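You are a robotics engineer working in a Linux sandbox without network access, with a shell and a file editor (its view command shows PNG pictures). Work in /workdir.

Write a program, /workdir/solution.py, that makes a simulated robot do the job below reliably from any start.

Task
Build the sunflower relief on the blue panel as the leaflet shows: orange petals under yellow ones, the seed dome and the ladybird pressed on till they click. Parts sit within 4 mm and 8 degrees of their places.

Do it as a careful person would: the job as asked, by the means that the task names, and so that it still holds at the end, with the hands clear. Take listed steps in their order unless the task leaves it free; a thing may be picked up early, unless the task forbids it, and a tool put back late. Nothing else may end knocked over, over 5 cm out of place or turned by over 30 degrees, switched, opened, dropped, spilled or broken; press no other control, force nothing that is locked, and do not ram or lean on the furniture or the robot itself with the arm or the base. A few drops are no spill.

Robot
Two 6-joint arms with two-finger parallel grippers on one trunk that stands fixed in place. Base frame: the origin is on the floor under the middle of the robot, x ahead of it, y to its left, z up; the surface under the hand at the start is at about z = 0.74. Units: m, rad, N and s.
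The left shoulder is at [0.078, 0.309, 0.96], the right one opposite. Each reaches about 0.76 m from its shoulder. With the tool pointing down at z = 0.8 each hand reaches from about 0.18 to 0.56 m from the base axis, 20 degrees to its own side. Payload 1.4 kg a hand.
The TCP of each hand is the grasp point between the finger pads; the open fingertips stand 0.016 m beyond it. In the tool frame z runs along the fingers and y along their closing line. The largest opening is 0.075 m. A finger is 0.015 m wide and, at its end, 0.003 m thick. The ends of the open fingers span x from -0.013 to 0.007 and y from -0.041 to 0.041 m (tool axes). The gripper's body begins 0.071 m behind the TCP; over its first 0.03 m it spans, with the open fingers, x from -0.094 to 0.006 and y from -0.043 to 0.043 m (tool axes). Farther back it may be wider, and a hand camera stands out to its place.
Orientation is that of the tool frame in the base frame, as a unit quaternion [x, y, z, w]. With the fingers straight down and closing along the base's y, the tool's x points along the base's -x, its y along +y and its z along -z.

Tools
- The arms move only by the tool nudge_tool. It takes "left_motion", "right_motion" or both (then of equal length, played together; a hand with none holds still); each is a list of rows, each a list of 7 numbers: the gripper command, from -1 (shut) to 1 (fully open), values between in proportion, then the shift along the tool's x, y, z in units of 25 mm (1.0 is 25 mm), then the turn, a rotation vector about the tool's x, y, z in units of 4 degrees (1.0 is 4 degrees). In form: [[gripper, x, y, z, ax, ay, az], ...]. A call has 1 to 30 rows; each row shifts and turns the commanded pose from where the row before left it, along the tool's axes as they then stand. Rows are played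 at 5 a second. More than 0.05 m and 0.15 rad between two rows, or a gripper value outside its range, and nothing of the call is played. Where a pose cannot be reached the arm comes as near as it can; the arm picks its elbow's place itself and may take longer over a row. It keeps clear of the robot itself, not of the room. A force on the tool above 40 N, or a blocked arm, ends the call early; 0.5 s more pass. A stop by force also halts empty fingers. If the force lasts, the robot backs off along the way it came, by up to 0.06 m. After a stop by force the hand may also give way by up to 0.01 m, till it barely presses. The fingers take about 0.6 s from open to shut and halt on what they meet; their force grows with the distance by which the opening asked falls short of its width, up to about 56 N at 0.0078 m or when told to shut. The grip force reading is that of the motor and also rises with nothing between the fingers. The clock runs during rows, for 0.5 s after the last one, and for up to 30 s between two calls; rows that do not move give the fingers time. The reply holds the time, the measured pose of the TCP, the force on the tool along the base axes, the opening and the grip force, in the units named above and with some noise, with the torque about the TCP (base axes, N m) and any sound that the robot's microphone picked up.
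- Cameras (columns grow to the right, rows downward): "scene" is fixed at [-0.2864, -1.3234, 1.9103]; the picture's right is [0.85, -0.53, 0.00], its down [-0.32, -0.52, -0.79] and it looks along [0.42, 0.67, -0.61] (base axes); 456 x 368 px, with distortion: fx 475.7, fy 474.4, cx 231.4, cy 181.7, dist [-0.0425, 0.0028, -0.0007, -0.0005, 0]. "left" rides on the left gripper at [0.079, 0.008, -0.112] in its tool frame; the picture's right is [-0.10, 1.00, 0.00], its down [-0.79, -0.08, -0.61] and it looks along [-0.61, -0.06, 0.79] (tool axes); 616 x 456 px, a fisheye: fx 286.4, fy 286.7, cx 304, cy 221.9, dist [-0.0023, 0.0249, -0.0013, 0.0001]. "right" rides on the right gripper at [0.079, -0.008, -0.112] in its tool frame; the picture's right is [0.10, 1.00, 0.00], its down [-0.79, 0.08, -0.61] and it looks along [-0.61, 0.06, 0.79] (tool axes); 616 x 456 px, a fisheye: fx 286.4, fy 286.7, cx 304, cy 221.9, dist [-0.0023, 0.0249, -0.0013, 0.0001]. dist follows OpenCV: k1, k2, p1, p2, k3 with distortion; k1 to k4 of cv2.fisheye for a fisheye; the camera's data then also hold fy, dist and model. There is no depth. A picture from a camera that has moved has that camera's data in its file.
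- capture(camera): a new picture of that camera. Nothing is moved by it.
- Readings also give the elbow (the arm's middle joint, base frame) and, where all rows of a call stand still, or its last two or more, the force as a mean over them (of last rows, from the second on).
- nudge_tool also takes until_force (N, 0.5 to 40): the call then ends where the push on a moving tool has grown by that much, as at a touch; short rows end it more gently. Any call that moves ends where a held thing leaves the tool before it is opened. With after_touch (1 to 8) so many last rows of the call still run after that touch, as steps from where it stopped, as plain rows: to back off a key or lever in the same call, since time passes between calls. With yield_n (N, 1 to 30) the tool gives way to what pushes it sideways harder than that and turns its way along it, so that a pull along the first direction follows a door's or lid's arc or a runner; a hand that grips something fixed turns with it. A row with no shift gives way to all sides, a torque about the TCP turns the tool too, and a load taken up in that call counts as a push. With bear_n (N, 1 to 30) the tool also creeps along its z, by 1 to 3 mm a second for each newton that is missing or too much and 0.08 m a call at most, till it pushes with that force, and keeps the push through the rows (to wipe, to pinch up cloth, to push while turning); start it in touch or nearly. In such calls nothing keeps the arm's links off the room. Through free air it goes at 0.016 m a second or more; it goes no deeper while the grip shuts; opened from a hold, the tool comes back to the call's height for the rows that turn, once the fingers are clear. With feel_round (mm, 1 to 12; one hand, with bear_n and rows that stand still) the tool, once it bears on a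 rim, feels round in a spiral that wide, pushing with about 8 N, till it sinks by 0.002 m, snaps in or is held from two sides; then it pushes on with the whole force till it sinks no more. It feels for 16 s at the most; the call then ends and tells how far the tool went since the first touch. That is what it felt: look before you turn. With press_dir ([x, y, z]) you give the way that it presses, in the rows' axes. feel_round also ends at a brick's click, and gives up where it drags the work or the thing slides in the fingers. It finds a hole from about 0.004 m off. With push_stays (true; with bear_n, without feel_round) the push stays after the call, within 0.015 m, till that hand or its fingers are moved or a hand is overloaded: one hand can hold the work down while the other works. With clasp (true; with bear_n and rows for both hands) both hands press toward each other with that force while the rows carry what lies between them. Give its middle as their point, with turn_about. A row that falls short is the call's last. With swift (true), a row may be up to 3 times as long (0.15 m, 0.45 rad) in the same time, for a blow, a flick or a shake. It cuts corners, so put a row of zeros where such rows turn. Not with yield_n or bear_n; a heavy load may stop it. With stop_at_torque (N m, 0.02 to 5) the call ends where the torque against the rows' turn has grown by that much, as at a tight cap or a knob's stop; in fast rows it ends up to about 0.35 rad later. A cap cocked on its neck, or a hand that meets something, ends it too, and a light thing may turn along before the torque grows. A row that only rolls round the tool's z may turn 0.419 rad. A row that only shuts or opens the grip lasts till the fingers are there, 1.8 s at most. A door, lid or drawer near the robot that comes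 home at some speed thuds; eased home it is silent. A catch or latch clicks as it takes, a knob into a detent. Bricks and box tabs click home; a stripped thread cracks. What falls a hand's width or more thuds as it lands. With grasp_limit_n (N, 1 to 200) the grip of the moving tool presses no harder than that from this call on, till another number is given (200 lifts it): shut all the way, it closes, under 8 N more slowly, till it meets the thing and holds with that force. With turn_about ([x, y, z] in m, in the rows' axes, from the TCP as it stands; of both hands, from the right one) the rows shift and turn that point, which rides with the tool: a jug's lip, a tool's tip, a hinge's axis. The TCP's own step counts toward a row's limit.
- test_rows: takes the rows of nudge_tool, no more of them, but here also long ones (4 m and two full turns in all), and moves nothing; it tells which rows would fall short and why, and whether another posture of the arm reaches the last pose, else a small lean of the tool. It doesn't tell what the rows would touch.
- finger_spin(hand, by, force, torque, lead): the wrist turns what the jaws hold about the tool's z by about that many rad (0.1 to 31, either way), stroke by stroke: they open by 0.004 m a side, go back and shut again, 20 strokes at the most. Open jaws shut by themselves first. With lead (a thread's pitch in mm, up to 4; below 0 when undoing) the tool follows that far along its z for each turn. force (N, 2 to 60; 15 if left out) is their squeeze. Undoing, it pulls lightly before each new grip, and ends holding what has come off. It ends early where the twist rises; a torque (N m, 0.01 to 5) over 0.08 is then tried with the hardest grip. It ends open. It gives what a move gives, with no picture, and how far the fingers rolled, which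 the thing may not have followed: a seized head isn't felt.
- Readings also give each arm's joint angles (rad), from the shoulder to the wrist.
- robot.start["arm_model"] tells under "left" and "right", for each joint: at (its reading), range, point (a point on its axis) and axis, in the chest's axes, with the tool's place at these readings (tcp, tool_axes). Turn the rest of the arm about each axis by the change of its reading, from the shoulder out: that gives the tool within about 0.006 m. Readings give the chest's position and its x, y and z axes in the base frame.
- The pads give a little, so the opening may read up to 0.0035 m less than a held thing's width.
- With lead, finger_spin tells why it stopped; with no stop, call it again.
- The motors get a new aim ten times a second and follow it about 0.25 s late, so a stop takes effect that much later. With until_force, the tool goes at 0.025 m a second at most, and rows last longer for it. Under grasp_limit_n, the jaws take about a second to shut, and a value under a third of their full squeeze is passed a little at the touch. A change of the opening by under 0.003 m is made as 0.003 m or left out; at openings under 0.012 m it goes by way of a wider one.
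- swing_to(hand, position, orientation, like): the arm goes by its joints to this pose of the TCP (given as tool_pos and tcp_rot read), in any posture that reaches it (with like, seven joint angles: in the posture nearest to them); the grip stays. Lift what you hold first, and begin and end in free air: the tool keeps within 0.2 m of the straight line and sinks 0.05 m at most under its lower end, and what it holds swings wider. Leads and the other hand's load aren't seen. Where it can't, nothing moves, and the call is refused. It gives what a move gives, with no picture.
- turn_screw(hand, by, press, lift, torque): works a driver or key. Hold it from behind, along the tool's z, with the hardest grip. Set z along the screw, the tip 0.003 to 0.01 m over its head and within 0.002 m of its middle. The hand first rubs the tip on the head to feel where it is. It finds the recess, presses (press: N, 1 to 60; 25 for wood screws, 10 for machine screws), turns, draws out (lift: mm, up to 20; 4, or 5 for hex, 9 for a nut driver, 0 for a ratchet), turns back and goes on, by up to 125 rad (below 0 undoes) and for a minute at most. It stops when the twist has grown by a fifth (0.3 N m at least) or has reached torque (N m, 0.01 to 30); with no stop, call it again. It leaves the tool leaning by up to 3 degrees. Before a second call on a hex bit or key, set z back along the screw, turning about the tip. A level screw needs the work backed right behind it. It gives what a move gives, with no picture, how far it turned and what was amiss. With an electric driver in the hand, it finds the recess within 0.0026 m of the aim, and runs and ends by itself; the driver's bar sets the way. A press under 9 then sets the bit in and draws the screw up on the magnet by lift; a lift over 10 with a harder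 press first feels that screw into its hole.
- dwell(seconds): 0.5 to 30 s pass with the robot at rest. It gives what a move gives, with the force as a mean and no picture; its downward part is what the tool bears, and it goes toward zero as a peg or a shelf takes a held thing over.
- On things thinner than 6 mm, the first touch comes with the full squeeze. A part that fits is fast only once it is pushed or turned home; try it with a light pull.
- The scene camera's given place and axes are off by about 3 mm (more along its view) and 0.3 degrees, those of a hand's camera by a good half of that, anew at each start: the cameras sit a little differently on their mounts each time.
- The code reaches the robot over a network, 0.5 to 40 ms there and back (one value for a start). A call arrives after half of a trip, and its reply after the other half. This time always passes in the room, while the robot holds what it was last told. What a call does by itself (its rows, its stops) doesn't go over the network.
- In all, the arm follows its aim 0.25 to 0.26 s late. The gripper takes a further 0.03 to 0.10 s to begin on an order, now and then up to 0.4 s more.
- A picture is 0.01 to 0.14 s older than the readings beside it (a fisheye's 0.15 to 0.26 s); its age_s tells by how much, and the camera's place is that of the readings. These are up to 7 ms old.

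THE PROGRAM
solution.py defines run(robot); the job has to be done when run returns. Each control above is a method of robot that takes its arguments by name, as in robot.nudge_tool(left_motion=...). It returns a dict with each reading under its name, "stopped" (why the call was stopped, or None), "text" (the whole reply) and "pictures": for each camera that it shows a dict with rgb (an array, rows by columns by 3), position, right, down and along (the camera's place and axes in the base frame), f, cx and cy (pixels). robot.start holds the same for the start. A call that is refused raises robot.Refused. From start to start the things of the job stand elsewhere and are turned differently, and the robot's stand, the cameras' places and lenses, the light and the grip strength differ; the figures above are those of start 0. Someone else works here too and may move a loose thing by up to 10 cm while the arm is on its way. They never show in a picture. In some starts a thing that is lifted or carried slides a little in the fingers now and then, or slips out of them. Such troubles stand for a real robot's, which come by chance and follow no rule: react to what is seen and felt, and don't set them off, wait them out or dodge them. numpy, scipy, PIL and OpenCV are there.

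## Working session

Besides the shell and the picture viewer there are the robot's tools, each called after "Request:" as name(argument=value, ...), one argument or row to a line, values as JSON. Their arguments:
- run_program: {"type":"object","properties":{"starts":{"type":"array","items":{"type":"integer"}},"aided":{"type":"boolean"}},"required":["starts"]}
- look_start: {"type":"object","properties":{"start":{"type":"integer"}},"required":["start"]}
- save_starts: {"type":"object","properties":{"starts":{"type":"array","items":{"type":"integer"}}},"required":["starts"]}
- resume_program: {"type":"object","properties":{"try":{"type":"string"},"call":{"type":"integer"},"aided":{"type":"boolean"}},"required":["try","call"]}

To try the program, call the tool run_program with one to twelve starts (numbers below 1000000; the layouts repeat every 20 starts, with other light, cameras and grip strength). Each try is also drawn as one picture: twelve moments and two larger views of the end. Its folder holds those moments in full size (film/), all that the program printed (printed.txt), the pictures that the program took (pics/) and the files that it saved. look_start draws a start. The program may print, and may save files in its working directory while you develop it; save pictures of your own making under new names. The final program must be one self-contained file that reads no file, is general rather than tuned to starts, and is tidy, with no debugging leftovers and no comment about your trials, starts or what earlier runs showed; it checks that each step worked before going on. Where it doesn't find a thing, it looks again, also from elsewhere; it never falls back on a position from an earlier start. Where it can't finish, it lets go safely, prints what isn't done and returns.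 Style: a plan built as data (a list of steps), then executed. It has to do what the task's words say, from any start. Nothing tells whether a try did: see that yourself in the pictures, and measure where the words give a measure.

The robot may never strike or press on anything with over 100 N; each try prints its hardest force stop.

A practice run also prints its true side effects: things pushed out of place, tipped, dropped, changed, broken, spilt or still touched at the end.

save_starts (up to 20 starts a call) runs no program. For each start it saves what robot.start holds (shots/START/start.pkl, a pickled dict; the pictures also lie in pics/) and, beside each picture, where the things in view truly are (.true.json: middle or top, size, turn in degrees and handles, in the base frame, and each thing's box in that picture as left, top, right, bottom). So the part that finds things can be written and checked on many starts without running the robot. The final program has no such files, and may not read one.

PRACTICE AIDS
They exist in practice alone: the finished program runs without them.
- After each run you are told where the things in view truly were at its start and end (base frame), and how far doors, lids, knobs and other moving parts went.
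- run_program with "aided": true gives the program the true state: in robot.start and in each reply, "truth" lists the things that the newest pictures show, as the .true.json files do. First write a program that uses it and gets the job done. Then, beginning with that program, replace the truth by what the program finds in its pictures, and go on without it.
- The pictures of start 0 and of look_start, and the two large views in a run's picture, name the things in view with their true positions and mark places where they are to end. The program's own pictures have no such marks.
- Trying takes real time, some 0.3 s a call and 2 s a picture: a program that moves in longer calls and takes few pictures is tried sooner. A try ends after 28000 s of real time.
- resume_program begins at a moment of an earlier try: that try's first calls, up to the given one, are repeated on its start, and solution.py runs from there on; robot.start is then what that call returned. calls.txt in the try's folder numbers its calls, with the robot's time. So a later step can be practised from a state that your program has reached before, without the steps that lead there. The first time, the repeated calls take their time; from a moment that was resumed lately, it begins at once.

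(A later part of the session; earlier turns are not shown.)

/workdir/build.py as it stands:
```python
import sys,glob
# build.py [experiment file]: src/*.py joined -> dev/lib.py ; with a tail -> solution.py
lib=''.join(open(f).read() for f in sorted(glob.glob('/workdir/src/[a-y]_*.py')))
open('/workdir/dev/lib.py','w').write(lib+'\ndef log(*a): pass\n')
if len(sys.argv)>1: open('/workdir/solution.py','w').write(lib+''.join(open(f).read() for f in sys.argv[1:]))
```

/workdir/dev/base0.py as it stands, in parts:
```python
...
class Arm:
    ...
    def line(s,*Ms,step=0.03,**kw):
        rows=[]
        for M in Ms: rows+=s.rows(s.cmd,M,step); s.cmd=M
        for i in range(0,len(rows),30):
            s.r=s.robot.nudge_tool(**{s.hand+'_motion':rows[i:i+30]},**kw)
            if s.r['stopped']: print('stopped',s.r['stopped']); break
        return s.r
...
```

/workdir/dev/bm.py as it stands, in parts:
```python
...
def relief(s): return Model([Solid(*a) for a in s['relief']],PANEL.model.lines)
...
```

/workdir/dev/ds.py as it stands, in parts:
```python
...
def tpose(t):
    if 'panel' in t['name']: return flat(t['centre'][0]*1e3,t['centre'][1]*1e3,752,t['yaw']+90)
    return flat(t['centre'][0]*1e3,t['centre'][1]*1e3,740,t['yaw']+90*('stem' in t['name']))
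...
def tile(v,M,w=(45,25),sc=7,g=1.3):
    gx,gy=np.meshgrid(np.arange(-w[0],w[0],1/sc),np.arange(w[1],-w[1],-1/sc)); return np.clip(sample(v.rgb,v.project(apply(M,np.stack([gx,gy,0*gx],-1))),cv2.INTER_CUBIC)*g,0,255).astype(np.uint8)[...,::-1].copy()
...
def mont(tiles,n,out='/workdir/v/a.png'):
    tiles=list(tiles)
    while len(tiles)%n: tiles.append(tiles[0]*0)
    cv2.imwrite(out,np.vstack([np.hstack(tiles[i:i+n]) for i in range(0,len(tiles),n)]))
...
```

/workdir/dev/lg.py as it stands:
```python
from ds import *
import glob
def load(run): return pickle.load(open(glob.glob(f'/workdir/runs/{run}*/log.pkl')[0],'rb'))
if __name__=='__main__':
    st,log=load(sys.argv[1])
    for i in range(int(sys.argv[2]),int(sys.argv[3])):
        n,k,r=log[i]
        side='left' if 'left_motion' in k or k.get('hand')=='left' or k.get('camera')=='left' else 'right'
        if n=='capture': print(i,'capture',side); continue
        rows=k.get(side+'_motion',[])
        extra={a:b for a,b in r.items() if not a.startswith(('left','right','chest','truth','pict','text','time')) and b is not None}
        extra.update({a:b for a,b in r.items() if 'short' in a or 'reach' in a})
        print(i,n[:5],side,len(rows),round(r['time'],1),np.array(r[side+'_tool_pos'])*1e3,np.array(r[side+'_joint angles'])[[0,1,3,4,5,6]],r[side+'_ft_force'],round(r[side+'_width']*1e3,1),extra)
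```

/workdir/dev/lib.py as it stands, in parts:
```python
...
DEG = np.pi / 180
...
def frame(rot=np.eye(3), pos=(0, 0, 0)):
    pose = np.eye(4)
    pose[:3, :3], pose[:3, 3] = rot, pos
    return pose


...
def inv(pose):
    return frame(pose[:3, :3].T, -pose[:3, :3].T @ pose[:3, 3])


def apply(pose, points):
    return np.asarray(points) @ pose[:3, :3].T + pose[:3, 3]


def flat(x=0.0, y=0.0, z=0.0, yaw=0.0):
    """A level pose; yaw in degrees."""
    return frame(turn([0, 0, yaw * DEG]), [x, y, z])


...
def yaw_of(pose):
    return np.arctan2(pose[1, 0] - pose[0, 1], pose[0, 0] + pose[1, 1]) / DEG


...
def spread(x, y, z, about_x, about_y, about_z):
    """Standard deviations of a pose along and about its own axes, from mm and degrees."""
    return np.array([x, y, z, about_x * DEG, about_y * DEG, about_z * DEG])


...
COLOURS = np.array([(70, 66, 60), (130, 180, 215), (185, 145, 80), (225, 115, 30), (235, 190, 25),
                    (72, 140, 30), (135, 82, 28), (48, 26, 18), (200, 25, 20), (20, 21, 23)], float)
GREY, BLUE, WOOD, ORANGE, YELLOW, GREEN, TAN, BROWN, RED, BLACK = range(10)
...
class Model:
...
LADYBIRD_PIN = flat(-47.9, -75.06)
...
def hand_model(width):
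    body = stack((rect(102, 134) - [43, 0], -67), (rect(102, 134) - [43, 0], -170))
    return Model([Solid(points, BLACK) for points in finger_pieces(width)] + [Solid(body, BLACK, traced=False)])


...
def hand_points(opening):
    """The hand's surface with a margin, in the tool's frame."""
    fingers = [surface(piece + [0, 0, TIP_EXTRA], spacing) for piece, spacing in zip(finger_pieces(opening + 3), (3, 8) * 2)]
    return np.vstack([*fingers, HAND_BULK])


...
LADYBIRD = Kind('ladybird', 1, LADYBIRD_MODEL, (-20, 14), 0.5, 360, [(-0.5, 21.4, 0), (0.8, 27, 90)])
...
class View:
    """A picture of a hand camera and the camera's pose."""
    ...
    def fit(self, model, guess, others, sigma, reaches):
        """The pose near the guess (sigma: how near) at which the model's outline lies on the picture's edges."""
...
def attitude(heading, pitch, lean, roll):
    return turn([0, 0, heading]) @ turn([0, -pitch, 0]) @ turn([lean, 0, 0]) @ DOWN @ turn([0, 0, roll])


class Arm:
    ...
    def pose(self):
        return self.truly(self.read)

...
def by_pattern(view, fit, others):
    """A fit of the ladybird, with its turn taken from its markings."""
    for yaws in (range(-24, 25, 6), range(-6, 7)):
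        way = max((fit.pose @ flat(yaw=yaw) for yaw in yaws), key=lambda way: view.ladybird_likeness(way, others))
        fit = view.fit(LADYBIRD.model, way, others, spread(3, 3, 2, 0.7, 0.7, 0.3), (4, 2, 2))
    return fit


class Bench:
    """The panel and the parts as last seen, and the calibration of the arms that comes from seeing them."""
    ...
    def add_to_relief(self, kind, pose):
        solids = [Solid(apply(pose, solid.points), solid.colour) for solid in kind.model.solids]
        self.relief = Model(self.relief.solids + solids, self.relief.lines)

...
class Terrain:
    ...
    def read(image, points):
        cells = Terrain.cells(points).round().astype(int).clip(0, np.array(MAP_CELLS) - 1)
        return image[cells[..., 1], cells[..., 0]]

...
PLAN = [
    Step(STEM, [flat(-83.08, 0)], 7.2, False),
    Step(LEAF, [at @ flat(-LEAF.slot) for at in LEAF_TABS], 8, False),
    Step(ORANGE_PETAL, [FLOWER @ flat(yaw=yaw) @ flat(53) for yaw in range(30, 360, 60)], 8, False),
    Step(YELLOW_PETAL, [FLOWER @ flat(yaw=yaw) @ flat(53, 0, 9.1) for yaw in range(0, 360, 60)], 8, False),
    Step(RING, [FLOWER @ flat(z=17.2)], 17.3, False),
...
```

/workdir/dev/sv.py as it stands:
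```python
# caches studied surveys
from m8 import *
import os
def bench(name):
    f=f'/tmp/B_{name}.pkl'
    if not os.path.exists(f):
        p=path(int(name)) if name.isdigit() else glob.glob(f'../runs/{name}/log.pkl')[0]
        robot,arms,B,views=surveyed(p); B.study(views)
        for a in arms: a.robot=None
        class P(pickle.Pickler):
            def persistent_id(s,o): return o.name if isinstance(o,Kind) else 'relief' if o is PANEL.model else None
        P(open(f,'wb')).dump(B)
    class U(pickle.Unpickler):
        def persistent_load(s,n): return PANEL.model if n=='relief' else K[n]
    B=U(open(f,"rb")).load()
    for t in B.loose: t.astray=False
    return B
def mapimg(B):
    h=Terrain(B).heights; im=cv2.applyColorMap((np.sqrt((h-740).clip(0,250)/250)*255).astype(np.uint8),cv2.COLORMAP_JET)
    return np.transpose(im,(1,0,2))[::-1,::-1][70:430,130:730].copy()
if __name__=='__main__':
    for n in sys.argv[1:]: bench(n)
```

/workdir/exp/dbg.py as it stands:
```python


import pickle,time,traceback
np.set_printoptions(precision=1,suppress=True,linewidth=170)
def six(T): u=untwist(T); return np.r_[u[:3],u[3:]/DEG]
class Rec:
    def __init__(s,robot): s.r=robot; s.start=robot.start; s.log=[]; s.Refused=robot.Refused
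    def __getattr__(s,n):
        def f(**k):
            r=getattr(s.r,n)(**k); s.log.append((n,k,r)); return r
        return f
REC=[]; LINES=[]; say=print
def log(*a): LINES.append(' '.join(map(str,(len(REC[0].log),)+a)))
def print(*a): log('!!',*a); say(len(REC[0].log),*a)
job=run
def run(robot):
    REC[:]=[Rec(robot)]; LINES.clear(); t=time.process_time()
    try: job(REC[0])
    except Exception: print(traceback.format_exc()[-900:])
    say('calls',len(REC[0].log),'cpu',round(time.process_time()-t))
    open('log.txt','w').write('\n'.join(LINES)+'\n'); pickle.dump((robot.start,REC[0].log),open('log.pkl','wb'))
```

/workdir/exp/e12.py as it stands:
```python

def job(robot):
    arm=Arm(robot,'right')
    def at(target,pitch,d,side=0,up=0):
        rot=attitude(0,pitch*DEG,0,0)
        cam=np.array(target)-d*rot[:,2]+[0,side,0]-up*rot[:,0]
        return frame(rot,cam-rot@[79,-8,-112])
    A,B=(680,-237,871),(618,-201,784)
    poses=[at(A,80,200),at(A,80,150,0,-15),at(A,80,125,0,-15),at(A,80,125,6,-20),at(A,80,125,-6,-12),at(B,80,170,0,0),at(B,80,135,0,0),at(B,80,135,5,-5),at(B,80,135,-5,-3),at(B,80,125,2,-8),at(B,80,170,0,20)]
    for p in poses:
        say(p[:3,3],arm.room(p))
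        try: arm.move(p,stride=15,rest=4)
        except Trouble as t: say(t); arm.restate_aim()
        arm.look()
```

```bash
cd /workdir && sed -i 's/at(B,80,170,0,0),at(B,80,135,0,0),at(B,80,135,5,-5),at(B,80,135,-5,-3),at(B,80,125,2,-8),at(B,80,170,0,20)/at(B,72,180,0,20),at(B,72,145,0,0),at(B,72,140,5,-2),at(B,72,140,-5,2),at(B,72,135,2,0),at(B,72,180,0,30)/' exp/e12.py && python build.py exp/dbg.py exp/e12.py && cd dev && python -c "
from lib import *
for target,d,up in (((618,-201,784),135,0),((618,-201,784),140,-2)):
    rot=attitude(0,72*DEG,0,0); cam=np.array(target)-d*rot[:,2]-up*rot[:,0]; T=frame(rot,cam-rot@[79,-8,-112])
    P=apply(T,hand_points(75)); print(cam.round(),T[:3,3].round(),((P-[680,-237,871])@[-.81,0,.58]).min(),P[:,2].min())
"
```

```text
[ 490. -201.  826.] [ 621. -193.  866.] 26.54274881721245 789.1022293506222
[ 484. -201.  825.] [ 615. -193.  866.] 30.68805896388029 788.7452012899067
```

Request:
run_program(
  starts=[6],
  aided=true,
)

```text
start 6: the program ran to its end; ended at 26 s after 22 calls; force stops 0; side effects: none; picture: runs/027_start6/film.png
truly, at the start (base frame, m): blue relief panel middle [0.362, -0.175, 0.763], turned -88.0 degrees; orange petal middle [0.235, -0.012, 0.745], turned 2.0 degrees; orange petal middle [0.372, 0.038, 0.745], turned -173.0 degrees; orange petal middle [0.329, 0.21, 0.744], turned 89.0 degrees; orange petal middle [0.241, 0.136, 0.744], turned 152.0 degrees; orange petal middle [0.546, 0.124, 0.744], turned 92.0 degrees; orange petal middle [0.467, 0.121, 0.745], turned -3.0 degrees; yellow petal middle [0.257, 0.056, 0.745], turned -179.0 degrees; yellow petal middle [0.234, 0.257, 0.744], turned -2.0 degrees; yellow petal middle [0.373, -0.016, 0.745],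 turned 2.0 degrees; yellow petal middle [0.364, 0.114, 0.744], turned -141.0 degrees; yellow petal middle [0.494, 0.002, 0.744], turned -26.0 degrees; yellow petal middle [0.414, 0.206, 0.744], turned -155.0 degrees; green leaf middle [0.224, -0.409, 0.744], turned 55.0 degrees; green leaf middle [0.605, -0.413, 0.744], turned -80.0 degrees; flower stem middle [0.252, -0.329, 0.744], turned -88.0 degrees
truly, at the end (base frame, m): blue relief panel middle [0.362, -0.175, 0.763], turned -88.0 degrees; orange petal middle [0.235, -0.012, 0.745], turned 2.0 degrees; orange petal middle [0.372, 0.038, 0.745], turned -173.0 degrees; orange petal middle [0.329, 0.21, 0.744], turned 89.0 degrees; orange petal middle [0.241, 0.136, 0.744], turned 152.0 degrees; orange petal middle [0.546, 0.124, 0.744], turned 92.0 degrees; orange petal middle [0.467, 0.121, 0.745], turned -3.0 degrees; yellow petal middle [0.257, 0.056, 0.745], turned -179.0 degrees; yellow petal middle [0.234, 0.257, 0.744], turned -2.0 degrees; yellow petal middle [0.373, -0.016, 0.745], turned 2.0 degrees; yellow petal middle [0.364, 0.114, 0.744], turned -141.0 degrees; yellow petal middle [0.494, 0.002, 0.744], turned -26.0 degrees; yellow petal middle [0.414, 0.206, 0.744], turned -155.0 degrees; green leaf middle [0.224, -0.409, 0.744], turned 55.0 degrees; green leaf middle [0.605, -0.413, 0.744], turned -80.0 degrees; flower stem middle [0.252, -0.329, 0.744], turned -88.0 degrees
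[ 607.1 -229.   964.1] 0.8141676721150921
[ 653.7 -229.   940.6] 0.819866929775724
[ 678.3 -229.   936.3] 0.8635780540705809
[ 677.4 -223.   931.4] 0.849161296952897
[ 678.8 -235.   939.2] 0.8714029636584366
[ 583.9 -193.   899.2] 0.8382897118653538
[ 611.  -193.   869.3] 0.791135216122431
[ 615.2 -188.   865.9] 0.7940529789263739
[ 616.4 -198.   869.7] 0.8004846899696729
[ 620.5 -191.   866.2] 0.8051623332135807
[ 587.  -193.   908.7] 0.8784651259876946
calls 22 cpu 0
```

```bash
cd /workdir && python -c "
import cv2,glob,numpy as np
fs=sorted(glob.glob('runs/027_start6/pics/*_right.png'))[1:]
print(fs)
ims=[cv2.imread(fs[i])[::-1,::-1] for i in (0,2,5,9)]
ims=[np.clip(i*1.3,0,255).astype(np.uint8) for i in ims]
cv2.imwrite('v/a.png',np.vstack([np.hstack(ims[i:i+2]) for i in range(0,len(ims),2)]))
"
```

```text
['runs/027_start6/pics/003_right.png', 'runs/027_start6/pics/005_right.png', 'runs/027_start6/pics/007_right.png', 'runs/027_start6/pics/010_right.png', 'runs/027_start6/pics/012_right.png', 'runs/027_start6/pics/014_right.png', 'runs/027_start6/pics/017_right.png', 'runs/027_start6/pics/019_right.png', 'runs/027_start6/pics/021_right.png', 'runs/027_start6/pics/023_right.png', 'runs/027_start6/pics/026_right.png']
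```

View /workdir/v/a.png

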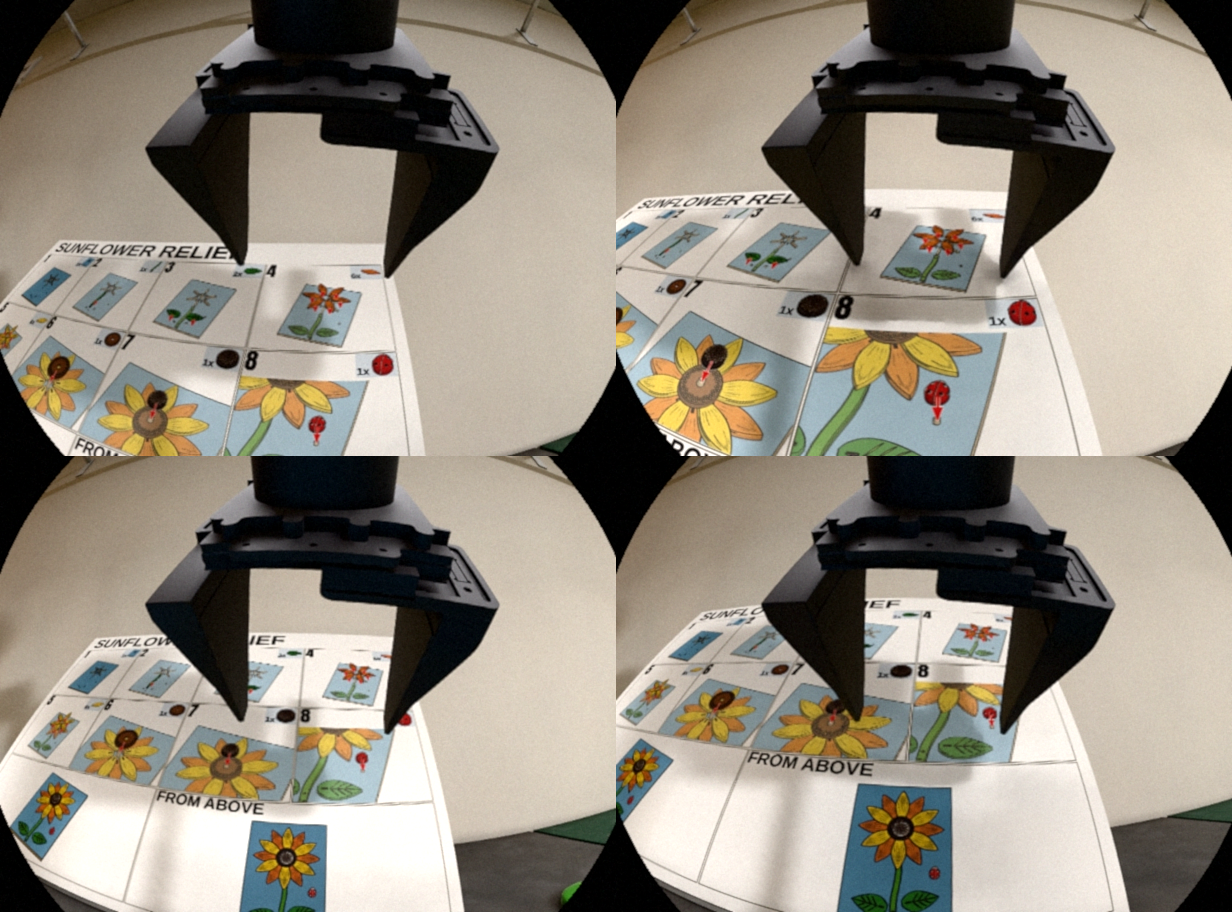

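```bash
cd /workdir && cat > dev/lf2.py <<'E'
import cv2,glob,numpy as np
fs=sorted(glob.glob('/workdir/runs/027_start6/pics/*_right.png'))[1:]
ims=[cv2.imread(f)[::-1,::-1].astype(np.float32) for f in fs]
def avg(ref,others,x,y,r,sc,R=45):
    def up(im,x,y,r): 
        M=np.array([[1/sc,0,x-r],[0,1/sc,y-r]]); return cv2.warpAffine(im,M,(2*r*sc,2*r*sc),flags=cv2.INTER_LANCZOS4|cv2.WARP_INVERSE_MAP)
    A=ims[ref]; T=A[y-R:min(y+R,450),x-R:x+R]; acc=[up(A,x,y,r)]
    g=lambda im:cv2.cvtColor(im,cv2.COLOR_BGR2GRAY)
    for o in others:
        s=cv2.matchTemplate(ims[o],T,cv2.TM_CCOEFF_NORMED); _,m,_,(u,v)=cv2.minMaxLoc(s)
        W=np.array([[1,0,u],[0,1,v]],np.float32)
        try: c,W=cv2.findTransformECC(g(T),g(ims[o]),W,cv2.MOTION_AFFINE,(3,100,1e-6),None,1)
        except Exception as e: continue
        print(o,m,c)
        M=W@np.array([[1/sc,0,R-r],[0,1/sc,R-r],[0,0,1]])
        acc.append(cv2.warpAffine(ims[o],M,(2*r*sc,2*r*sc),flags=cv2.INTER_LANCZOS4|cv2.WARP_INVERSE_MAP))
    return np.clip(np.mean(acc,0)*1.4,0,255).astype(np.uint8)
t=[avg(2,[3,4],321,394,25,10,35),avg(2,[3,4],405,313,25,10,30),avg(9,[6,7,8],319,418,25,10,30)]
cv2.imwrite('/workdir/v/a.png',np.hstack(t))
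E
python dev/lf2.py
```

```text
3 0.9872359037399292 0.992884514039829
4 0.9908125996589661 0.9932052801345578
3 0.9883344769477844 0.9961250893890784
4 0.9767111539840698 0.9820745262486859
6 0.9625920653343201 0.9970854301360704
7 0.9809101223945618 0.9977010425036965
8 0.983943521976471 0.9975064059370357
```

View /workdir/v/a.png

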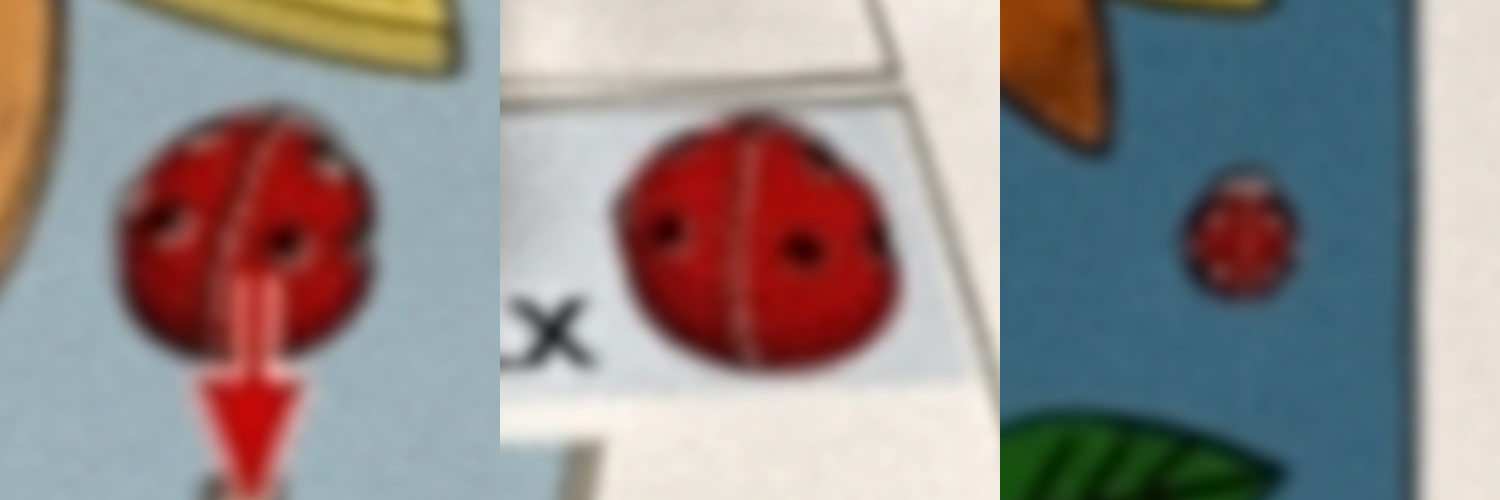

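```bash
cd /workdir/dev && export OMP_NUM_THREADS=1 OPENBLAS_NUM_THREADS=1 && cat > lb.py <<'E'
from ds import *
import glob
for d in sorted(sum((glob.glob(f'/workdir/runs/{a}*') for a in sys.argv[1:]),[])):
    st,log=pickle.load(open(d+'/log.pkl','rb'))
    caps=[(i,r) for i,(n,k,r) in enumerate(log) if n=='capture']
    print(d[14:],[(i,len(r.get('truth') or [])) for i,r in caps[-8:]])
    for i,r in caps[-14:]:
        for t in r.get('truth') or []:
            if 'lady' in t['name']: print('   ',i,t['centre'],t['yaw'],t['foot_top_z'],[ (u['centre'],u['yaw']) for u in r['truth'] if 'panel' in u['name']])
E
python lb.py 025 024_start1; tail -22 ../runs/025_start1118/log.txt
```

```text
024_start1015 [(694, 16), (696, 16), (698, 16), (700, 16), (702, 16), (705, 16), (712, 16), (714, 16)]
025_start1118 [(741, 16), (743, 16), (745, 16), (748, 16), (755, 16), (757, 16), (768, 16), (770, 16)]
025_start1219 [(836, 16), (838, 16), (840, 16), (842, 16), (844, 16), (846, 16), (849, 16), (851, 16)]
025_start1300 [(1016, 16), (1018, 16), (1020, 16), (1022, 16), (1024, 16), (1026, 16), (1029, 16), (1031, 16)]
025_start1412 [(578, 16), (580, 16), (582, 16), (585, 16), (592, 16), (594, 16), (606, 16), (608, 16)]
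025_start1513 [(965, 16), (967, 16), (969, 16), (972, 16), (979, 16), (981, 16), (992, 16), (994, 16)]
025_start1610 [(741, 16), (743, 16), (745, 16), (748, 16), (755, 16), (757, 16), (768, 16), (770, 16)]
740 hand [ 0.8 -0.   0.  -0.2 -0.7  0.7] 0.91 32 20.1
740 miss [ 2.3  0.4 11. ] 0.91 695 [0.1 0.1 0.8]
742 panel 0.9 688
742 hand [ 0.8 -0.   0.  -0.1 -0.9  0.5] 0.91 32 20.1
742 miss [ 1.5  1.3 10.3] 0.9 688 [-0.   0.   1.5]
744 panel 0.9 688
744 hand [ 0.7 -0.  -0.  -0.1 -0.2  0.4] 0.94 32 20.1
744 miss [0.6 1.2 9.9] 0.9 688 [-0.4  0.3  0.9]
746 panel 0.9 680
746 hand [ 0.8 -0.   0.  -0.1 -0.2 -0.4] 0.94 32 20.1
746 miss [0.3 0.7 9.2] 0.9 680 [1.1 0.2 0.7]
749 panel 0.9 651
749 hand [ 0.7  0.  -0.  -0.1  0.5  0.2] 0.94 33 20.1
749 miss [ 0.1 -0.1  0.8] 0.9 651 [0.7 0.4 4.5]
756 panel 0.93 745
756 left [ 1.3 -0.  -1.1 -0.3 -0.5  0.7] 1.0 24
758 panel 0.92 745
758 left [ 1.2 -0.  -0.8  0.1 -0.2  0.5] 1.0 32
761 press 4 [ 0.6  0.  -0.1] [-0.6 -0.3  4.8] False
762 press 10 [ 0.6  0.1 -0.8] [ 0.7 -0.3 11.3] False
763 press 16 [ 0.5  0.2 -2.5] [-0.1 -0.5 15.7] True
767 !! The sunflower is built.
```

```bash
cd /workdir/dev && export OMP_NUM_THREADS=1 OPENBLAS_NUM_THREADS=1 && cat > lb2.py <<'E'
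from ds import *
import glob
tiles=[]
for d in sorted(sum((glob.glob(f'/workdir/runs/{a}*') for a in sys.argv[1:]),[])):
    st,log=pickle.load(open(d+'/log.pkl','rb'))
    if 'is built' not in open(d+'/log.txt').read(): continue
    caps=[(i,k,r) for i,(n,k,r) in enumerate(log) if n=='capture']
    for i,k,r in caps[-2:]:
        v=View(r['pictures'][k['camera']]); P=tpose([t for t in r['truth'] if 'panel' in t['name']][0])
        v.rgb*= (COLOURS[GREY]/np.median(v.rgb.reshape(-1,3),0)).mean().clip(.8,1.5).astype(np.float32) if 0 else 1
        B=Bench([]); 
        for s in PLAN:
            for seat in s.seats: B.add_to_relief(s.kind,seat)
        v.hand=(hand_model(75),v.cam@inv(frame(np.array([[.1,1,0],[-.79,.08,-.61],[-.61,.06,.79]]).T,[79,-8,-112])))
        fits=[v.fit(B.relief,flat(x,y)@P,[],spread(15,15,10,4,4,4),(30,20,12,7,4,2,2)) for x in(-15,0,15) for y in(-15,0,15)]
        f=max(fits,key=lambda f:f.count)
        o=[(Model(B.relief.solids[:-2],B.relief.lines),f.pose)]
        g=by_pattern(v,v.fit(LADYBIRD.model,f.pose@LADYBIRD_PIN,o,spread(2,2,3,3,3,4),(7,4,2,2)),o)
        off=inv(f.pose@LADYBIRD_PIN)@g.pose
        print(d[14:],i,round(f.support,2),off[:3,3].round(1),round(yaw_of(off),1),round(g.support,2))
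        t=tile(v,f.pose@LADYBIRD_PIN@flat(z=12,yaw=-90),(20,20),8,1.6); cv2.line(t,(160,0),(160,40),(255,255,255)); cv2.line(t,(160,280),(160,320),(255,255,255)); tiles.append(t)
mont(tiles,4)
E
python lb2.py 025
```

```text
025_start1118 768 0.8 [ 0.8  0.  -2.6] 0.8 1.0
025_start1118 770 0.89 [0. 0. 0.] -30.0 1.0
025_start1412 606 0.8 [ 0.5  0.1 -0.5] 2.3 1.0
025_start1412 608 0.77 [0. 0. 0.] -30.0 1.0
025_start1513 992 0.71 [ 0.1 -0.2 -1. ] -0.1 1.0
025_start1513 994 0.73 [0. 0. 0.] -30.0 1.0
025_start1610 768 0.77 [ 0.6 -0.3 -1.9] -0.2 1.0
025_start1610 770 0.71 [0. 0. 0.] -30.0 1.0
```

View /workdir/v/a.png

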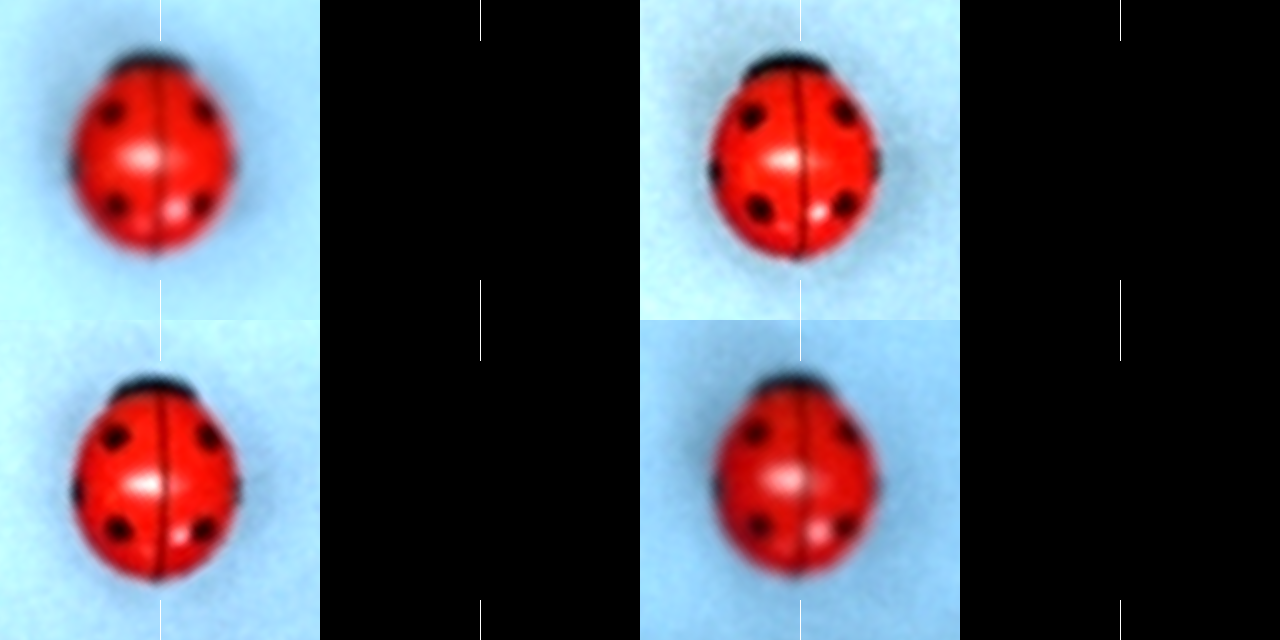

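```bash
cd /workdir && for s in 1219 1300 1513; do echo == $s; grep -E '!!|DROP|stray|==.*(relay|drag|confirm|shift)' runs/025_start$s/log.txt | cut -c1-150 | head -70; done
```

```text
== 1219
76 DROP 17 20
79 !! the leaf has slipped from the fingers; looking again
85 stray [ 249.5 -293.2  755.6] -91 12 1.0 83
88 stray [ 249.4 -293.6  755.9] -91 15 1.0 106
111 == leaf drag right -242 0.04 0.09 [ 205.9 -515.9] [ 225.9 -481.3]
121 == leaf drag right -256 0.0 0.09 [ 223.4 -478.1] [ 263.4 -478.1]
236 == orange petal relay right 1 0.1 1.12 [222.9 -78.8] [ 352. -416.]
277 == orange petal relay right 1 0.12 1.14 [221.8  77. ] [ 304. -400.]
468 == yellow petal relay left 24 0.0 1.06 [456.4 161.6] [256.  48.]
498 DROP 2 19
501 !! the yellow petal has slipped from the fingers; looking again
535 == yellow petal relay left 31 0.32 1.76 [598.  160.4] [224.   0.]
563 !! the right arm stopped: out of reach; looking again
565 !! swing_to was refused: it found no way there; nothing moved; looking again
579 DROP 13 18
582 !! the yellow petal has slipped from the fingers; looking again
616 stray [ 432.6 -190.9  768.9] 14 1 0.91 32
621 !! the yellow petal is not where it was seen; looking again
645 stray [ 431.9 -190.4  769.5] 14 1 0.91 32
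650 !! the yellow petal is not where it was seen; looking again
666 stray [ 436.8 -191.6  763.5] 15 2 0.97 32
666 == yellow petal drag right -256 0.0 1.06 [ 436.8 -191.6] [ 454.1 -181.6]
669 !! the yellow petal is not where it was seen; looking again
687 stray [ 433.4 -189.7  768.1] 15 0 0.97 32
690 !! the yellow petal is not where it was seen; looking again
708 stray [ 433.6 -189.7  767.9] 15 0 0.97 32
711 !! the yellow petal is not where it was seen; looking again
727 stray [ 436.9 -191.6  763.5] 15 2 0.97 30
727 == yellow petal drag right -256 0.0 1.05 [ 436.9 -191.6] [ 454.2 -181.6]
730 !! the yellow petal is not where it was seen; looking again
746 stray [ 432.2 -189.8  769.6] 14 0 0.94 29
749 !! the yellow petal is not where it was seen; looking again
765 stray [ 436.9 -191.7  763.4] 15 2 0.97 31
765 == yellow petal drag right -256 0.0 1.06 [ 436.9 -191.7] [ 454.2 -181.7]
768 !! the yellow petal is not where it was seen; looking again
786 stray [ 433.4 -189.7  768.2] 15 0 0.97 32
789 !! the yellow petal is not where it was seen; looking again
801 stray [ 432.  -189.8  769.9] 15 1 0.82 27
804 !! the yellow petal is not where it was seen; looking again
824 stray [ 432.2 -189.6  769.4] 15 0 0.97 32
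827 !! the yellow petal is not where it was seen; looking again
847 stray [ 437.6 -189.9  763.8] 15 1 0.97 32
848 !! Not done: 1 x yellow petal, 1 x seed ring, 1 x seed dome, 1 x ladybird
== 1300
96 DROP 4 30
99 !! the leaf has slipped from the fingers; looking again
164 == orange petal relay left 31 0.27 1.74 [668.1 240.5] [384.  96.]
210 == orange petal relay left 23 0.64 1.84 [561.4 -10.7] [384. 112.]
241 DROP 16 24
244 !! the orange petal has slipped from the fingers; looking again
248 == orange petal drag left -847 0.16 0.22 [551.8 212.3] [521.8 160.4]
260 == orange petal relay left 22 0.24 3.16 [522.2 166.1] [560. -16.]
308 == orange petal drag left -760 0.5 0.43 [660.1  27.9] [620.1 -41.4]
320 == orange petal relay right 7 0.35 1.8 [630.1 -43.1] [ 560. -368.]
370 !! the fingers hold 24 mm, which is no orange petal; looking again
375 == orange petal relay right 5 4.83 1.73 [507.9 -70.3] [ 528. -400.]
380 !! the fingers hold 24 mm, which is no orange petal; looking again
385 == orange petal relay right 7 5.28 1.88 [508.4 -71.4] [ 464. -480.]
392 !! the fingers hold 0 mm, which is no orange petal; looking again
396 == orange petal relay right 4 0.34 1.4 [508.4 -57.9] [ 368. -416.]
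399 !! the orange petal is not where it was seen; looking again
406 stray [ 501.7 -109.5  753.8] 74 2 0.93 90
406 == orange petal relay right 4 0.11 1.4 [ 501.7 -109.5] [ 352. -384.]
409 stray [ 502.8 -110.1  753. ] 73 2 1.0 101
414 DROP 27 30
418 !! the orange petal has slipped from the fingers; looking again
450 == orange petal drag left -859 1.33 8.78 [750.4 119.6] [681.1  79.6]
462 == orange petal drag left -784 0.53 2.53 [684.1  81. ] [544.1  81. ]
471 == orange petal relay left 23 0.33 2.87 [554.4  84.2] [416. 128.]
581 == yellow petal relay left 24 0.05 1.15 [368.1 197.2] [368.  32.]
631 == yellow petal relay left 20 0.1 1.3 [488.9 105.9] [352.  32.]
678 == yellow petal relay left 30 0.23 1.82 [454.6 224.1] [368.  48.]
710 DROP 13 16
713 !! the yellow petal has slipped from the fingers; looking again
717 == yellow petal relay left 31 0.33 1.89 [596.5 153.1] [352.  64.]
777 stray [ 580.2 -120.3  762.4] -1 7 0.98 45
780 stray [ 583.7 -119.9  759.5] -1 8 0.98 86
807 == seed ring relay right 7 0.31 1.36 [ 651.8 -495.6] [ 448. -512.]
830 DROP 21 24
833 !! the seed ring has slipped from the fingers; looking again
843 stray [ 537.3 -191.4  784.9] -2 29 0.82 50
843 == seed ring confirm right 0 0.08 0.08 [ 538.2 -187.6] [ 538.2 -187.6]
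845 !! the seed ring is not on its peg; looking again
855 stray [ 537.3 -191.4  785.1] 0 29 0.75 49
857 !! the seed ring is not where it was seen; looking again
864 stray [ 537.1 -191.6  785.3] -4 28 0.81 50
866 !! the seed ring is not where it was seen; looking again
873 stray [ 537.1 -191.6  785.3] -4 29 0.83 52
875 !! the seed ring is not where it was seen; looking again
890 stray [ 535.2 -191.9  786.1] 3 28 0.91 42
892 !! the seed ring is not where it was seen; looking again
901 stray [ 537.3 -191.5  785.1] -4 29 0.84 52
903 !! the seed ring is not where it was seen; looking again
910 stray [ 537.3 -191.3  785. ] 0 29 0.77 48
912 !! the seed ring is not where it was seen; looking again
919 stray [ 537.4 -191.3  784.9] 0 29 0.79 50
921 !! the seed ring is not where it was seen; looking again
928 stray [ 537.3 -191.3  784.9] -4 29 0.78 51
930 !! the seed ring is not where it was seen; looking again
945 stray [ 535.4 -191.8  785.9] 0 29 0.96 44
947 !! the seed ring is not where it was seen; looking again
962 stray [ 535.3 -191.8  786. ] -1 28 0.93 42
964 !! the seed ring is not where it was seen; looking again
973 stray [ 537.3 -191.4  785.1] -2 29 0.83 53
975 !! the seed ring is not where it was seen; looking again
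982 stray [ 537.4 -191.4  785. ] -6 29 0.82 53
984 !! the seed ring is not where it was seen; looking again
999 stray [ 535.2 -192.   786.1] 3 29 0.87 40
1001 !! the seed ring is not where it was seen; looking again
1010 stray [ 537.4 -191.4  785.1] -4 28 0.85 53
1012 !! the seed ring is not where it was seen; looking again
1027 stray [ 535.3 -192.   786. ] -3 29 0.89 41
1028 !! Not done: 1 x seed ring, 1 x seed dome, 1 x ladybird
== 1513
239 == orange petal relay left 24 0.02 1.5 [348.6 169.9] [352.  80.]
284 == orange petal relay left 24 0.05 1.52 [268.1  45. ] [256. 112.]
313 DROP 18 21
316 !! the orange petal has slipped from the fingers; looking again
320 == orange petal relay left 19 5.88 1.75 [200.7 284.2] [400.  32.]
324 !! the left arm stopped: out of reach; looking again
326 !! the left arm stopped: out of reach; looking again
328 !! the left arm stopped: out of reach; looking again
330 !! the left arm stopped: out of reach; looking again
336 stray [ 400.2 -175.3  756.4] 94 12 0.82 53
336 == orange petal confirm right 0 0.13 0.13 [ 402.4 -174.2] [ 402.4 -174.2]
342 !! the orange petal is not on its peg; looking again
346 == orange petal relay left 19 5.89 2.35 [200.4 284.4] [384.  48.]
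350 !! the left arm stopped: out of reach; looking again
356 stray [ 400.1 -174.6  757.5] 94 11 0.78 52
361 stray [ 401.3 -175.4  759.3] 95 10 0.98 104
363 !! the fingers hold 0 mm, which is no orange petal; looking again
372 stray [ 403.4 -175.4  751.4] 88 1 0.89 70
374 stray [ 403.1 -174.1  752.1] 88 2 0.78 65
375 !! the fingers met something beside the orange petal; looking again
384 stray [ 403.6 -175.9  752.6] 88 1 1.0 55
507 == yellow petal relay left 24 0.11 1.08 [482.8 115.5] [384.  16.]
536 DROP 17 20
539 !! the yellow petal has slipped from the fingers; looking again
545 stray [ 346.1 -226.4  764.2] -179 7 0.99 78
548 stray [ 346.2 -226.3  765.6] 180 10 0.86 87
569 == yellow petal relay left 25 0.2 1.16 [218.  190.9] [240. -16.]
597 !! the yellow petal can not be seated in this hold; looking again
599 DROP 7 10
602 !! the yellow petal has slipped from the fingers; looking again
616 DROP 12 26
619 !! the yellow petal has slipped from the fingers; looking again
625 stray [ 362.3 -132.7  760.3] 26 4 1.0 46
625 == yellow petal drag right -232 0.0 0.11 [ 362.3 -132.7] [ 397.  -112.7]
628 stray [ 364.7 -124.8  751.3] 22 1 1.0 60
630 stray [ 364.9 -124.7  750.8] 22 1 1.0 64
637 == yellow petal drag left -847 0.16 0.23 [564.7 213.6] [524.7 144.3]
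648 == yellow petal relay left 20 0.1 1.56 [528.6 144. ] [256. -48.]
673 DROP 5 17
676 !! the yellow petal has slipped from the fingers; looking again
683 !! the yellow petal is hard to get at; looking again
721 !! the yellow petal is not on its peg; looking again
727 stray [ 427.8 -274.3  762.5] 113 5 0.89 64
730 stray [ 427.3 -274.5  763.7] 118 14 1.0 87
751 == yellow petal drag right -232 0.0 0.1 [ 390.9 -107.5] [410.9 -72.9]
754 !! the yellow petal is hard to get at; looking again
758 == yellow petal drag right -227 0.32 0.1 [ 388.2 -108.6] [408.2 -74. ]
761 !! the yellow petal is hard to get at; looking again
765 == yellow petal drag right -237 0.62 0.09 [ 390.4 -109.6] [410.4 -74.9]
768 !! the yellow petal is hard to get at; looking again
772 == yellow petal drag right -222 0.95 0.09 [ 386.2 -108.9] [406.2 -74.2]
775 !! the yellow petal is hard to get at; looking again
779 == yellow petal drag right -233 1.33 0.09 [ 390.9 -110.6] [410.9 -76. ]
789 == yellow petal drag right -242 1.55 0.09 [ 393.4 -103.3] [428.  -83.3]
797 !! the yellow petal is hard to get at; looking again
802 == yellow petal drag right -217 1.87 0.09 [ 386.6 -105.4] [406.6 -70.8]
811 !! the yellow petal is hard to get at; looking again
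816 == yellow petal drag right -247 2.17 0.09 [ 392.1 -108. ] [412.1 -73.4]
826 !! the yellow petal is hard to get at; looking again
831 == yellow petal drag left -782 2.53 0.09 [ 386.7 -106.1] [406.7 -71.4]
836 !! the yellow petal is hard to get at; looking again
841 == yellow petal drag right -228 2.86 0.09 [ 394.6 -109.6] [414.6 -75. ]
853 == yellow petal drag left -777 3.16 0.09 [387.5 -95.2] [422.1 -75.2]
991 !! The sunflower is built.
```

```bash
cd /workdir/dev && cat r1.py l1.py pv.py; python lg.py 025_start1513 749 762 | cut -c1-200
```

```text
import rp,pickle,sys
pickle.dump(rp.states(sys.argv[1],set(range(int(sys.argv[2]),int(sys.argv[3])))),open(f'/tmp/S_{sys.argv[1]}.pkl','wb'))
from ds import *
def view_of(s):
    v=View(s['pic'],s['gain']); v.cam,v.tool,v.width=s['cam'],s['tool'],s['width']; v.hand=(hand_model(v.width),v.tool); return v
if __name__=='__main__':
  S=pickle.load(open(f'/tmp/S_{sys.argv[1]}.pkl','rb')); tiles=[]
  for i,s in S.items():
    if not int(sys.argv[2])<=i<=int(sys.argv[3]): continue
    v=view_of(s); L=[p for n,p in s['loose'] if n=='ladybird']; tr=[t for t in s['truth'] if 'lady' in t['name']]
    if not L: continue
    f=check_part(v,LADYBIRD,L[-1],[v.hand])
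    print(i,len(L),'known',round(yaw_of(L[-1])),'fit',f and (round(yaw_of(f.pose)),round(f.support,2),f.count),'truth',[t['yaw'] for t in tr],'dist',round(np.linalg.norm(v.cam[:3,3]-L[-1][:3,3])))
    tiles.append(crop(v,L[-1][:3,3]+[0,0,7],r=30,sc=4,pts=f and apply(f.pose,LADYBIRD_PATTERN[0][LADYBIRD_PATTERN[2]&((LADYBIRD_PATTERN[1]*unit(apply(inv(f.pose),v.cam[:3,3])-LADYBIRD_PATTERN[0])).sum(1)>.35)][::4])).copy())
  mont(tiles,5)
# pv.py RUN i j k…: montage of the pictures taken at or just before these call counts
from lg import *
st,L=load(sys.argv[1]); ims=[]
for i in map(int,sys.argv[2:]):
    i-=1
    while L[i][0]!='capture': i-=1
    n,k,r=L[i]; print(i+1,k,[(t['centre'],t['yaw']) for t in r.get('truth',[]) if 'panel' in t['name']])
    ims.append(r['pictures'][k['camera']]['rgb'][...,::-1])
mont(ims,2 if len(ims)<5 else 3)
749 nudge right 3 1262.0 [ 348.1 -225.4  821.9] [0.24 0.26 2.18 0.5  1.61 0.23] [0.2, 0.0, -0.8] 74.7 {}
750 capture right
751 nudge right 3 1267.0 [ 348.  -225.9  822.4] [0.24 0.26 2.18 0.5  1.61 0.23] [-0.1, 0.4, -0.9] 49.8 {}
752 nudge right 15 1270.5 [ 392.7 -105.1  830.5] [ 0.53  0.69  1.49  0.93  1.58 -0.01] [-1.3, -1.5, 0.1] 49.8 {}
753 capture right
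754 nudge right 6 1272.7 [ 392.8 -105.3  834.2] [ 0.53  0.68  1.5   0.93  1.58 -0.01] [0.3, 0.0, -0.3] 49.8 {}
755 swing right 0 1273.4 [ 392.8 -105.3  834.5] [ 0.53  0.68  1.5   0.93  1.58 -0.01] [-0.3, -0.3, 0.0] 49.8 {}
756 nudge right 3 1274.7 [ 393.  -105.5  834.4] [ 0.53  0.68  1.5   0.93  1.58 -0.01] [-0.7, -0.4, 0.0] 74.7 {}
757 capture right
758 nudge right 3 1280.1 [ 393.1 -105.7  834.4] [ 0.53  0.68  1.5   0.93  1.58 -0.01] [-0.6, 0.1, -0.3] 49.8 {}
759 nudge right 9 1282.5 [ 388.5 -105.3  827.5] [0.48 0.68 1.53 0.92 1.57 0.45] [-0.2, -0.4, 0.1] 49.8 {}
760 capture right
761 nudge right 6 1284.9 [ 390.1 -104.9  831.7] [0.48 0.67 1.53 0.93 1.57 0.45] [-0.8, -0.2, 0.4] 49.8 {}
```

```bash
cd /workdir/dev && export OMP_NUM_THREADS=1 OPENBLAS_NUM_THREADS=1 && cat rp.py; cat p6.py | head -40; python pv.py 025_start1219 616 620 645 649
```

```text
# replay a logged run through the current solution up to a call; returns the builder. Calls are matched by index.
import sys,pickle,glob,importlib.util,numpy as np,cv2
class Done(BaseException): pass
class Play:
    Refused=RuntimeError
    def __init__(s,start,log,stop): s.start,s.log,s.i,s.stop=start,log,0,stop
    def __getattr__(s,n):
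        def f(**k):
            if s.i>=s.stop: raise Done
            m,kk,r=s.log[s.i]; assert m==n,(s.i,m,n); s.i+=1; return r
        return f
def module(run):
    d=glob.glob(f'/workdir/runs/{run}')[0]; spec=importlib.util.spec_from_file_location('sol',d+'/solution.py'); S=importlib.util.module_from_spec(spec); sys.modules['sol']=S; spec.loader.exec_module(S); return S,d
def states(run,calls):
    """state at the given captures of a run, by replaying with that run's own program"""
    S,d=module(run); start,log=pickle.load(open(d+'/log.pkl','rb')); R=Play(start,log,max(calls)+1); out={}; Bs=[]
    S.log=S.print=lambda *a:None
    init=S.Builder.__init__; look=S.Arm.look
    def i2(s,r): init(s,r); Bs.append(s)
    def l2(a):
        i=R.i; v=look(a); b=Bs[0]
        if i in calls: out[i]=dict(pic=log[i][2]['pictures'][a.side],gain=a.gain,cam=v.cam,tool=v.tool,width=v.width,panel=b.panel,bpanel=b.bench.panel and b.bench.panel.pose,grip=b.held and b.held.grip,
            relief=[(s.points,s.colour,s.traced) for s in b.bench.relief.solids],loose=[(t.kind.name,t.pose) for t in b.bench.loose],truth=log[i][2].get('truth'))
        return v
    S.Builder.__init__=i2; S.Arm.look=l2
    try: S.job(R)
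    except Done: pass
    except AssertionError as e: print('diverged',e)
    return out
if __name__=='__main__':
    pickle.dump(states(sys.argv[1],set(range(2000))),open(f'/tmp/S_{sys.argv[1]}.pkl','wb'))
from sv import *
import lib
ims=[]
for name in sys.argv[1:]:
  B=bench(name); orig=View.clutter_votes
  for trust in (2,5,16):
    View.clutter_votes=lambda s,k:(lambda v:np.where(v<0,-trust,v).astype(np.float32))(orig(s,k))
    B.map_clutter(); ims.append(mapimg(B))
    if name=='023_start9':
        L=B.loose; th=Thing(ORANGE_PETAL,flat(748,99,740,73)); B.loose=[th]
        step=PLAN[2]; P=Planner(B,th.kind,[Thing(th.kind,p) for p in step.seats]); T=Terrain(B,but=th)
        for m in sorted(P.drags(th,T),key=lambda m:m.cost)[:3]: print(trust,m.cost,m.take.cost,m.leave.cost,m.leave.pose[:2,3])
        B.loose=L
  View.clutter_votes=orig
mont(ims,3)
616 {'camera': 'left'} [([0.355, -0.243, 0.763], -90.0)]
616 {'camera': 'left'} [([0.355, -0.243, 0.763], -90.0)]
645 {'camera': 'left'} [([0.355, -0.243, 0.763], -90.0)]
645 {'camera': 'left'} [([0.355, -0.243, 0.763], -90.0)]
```

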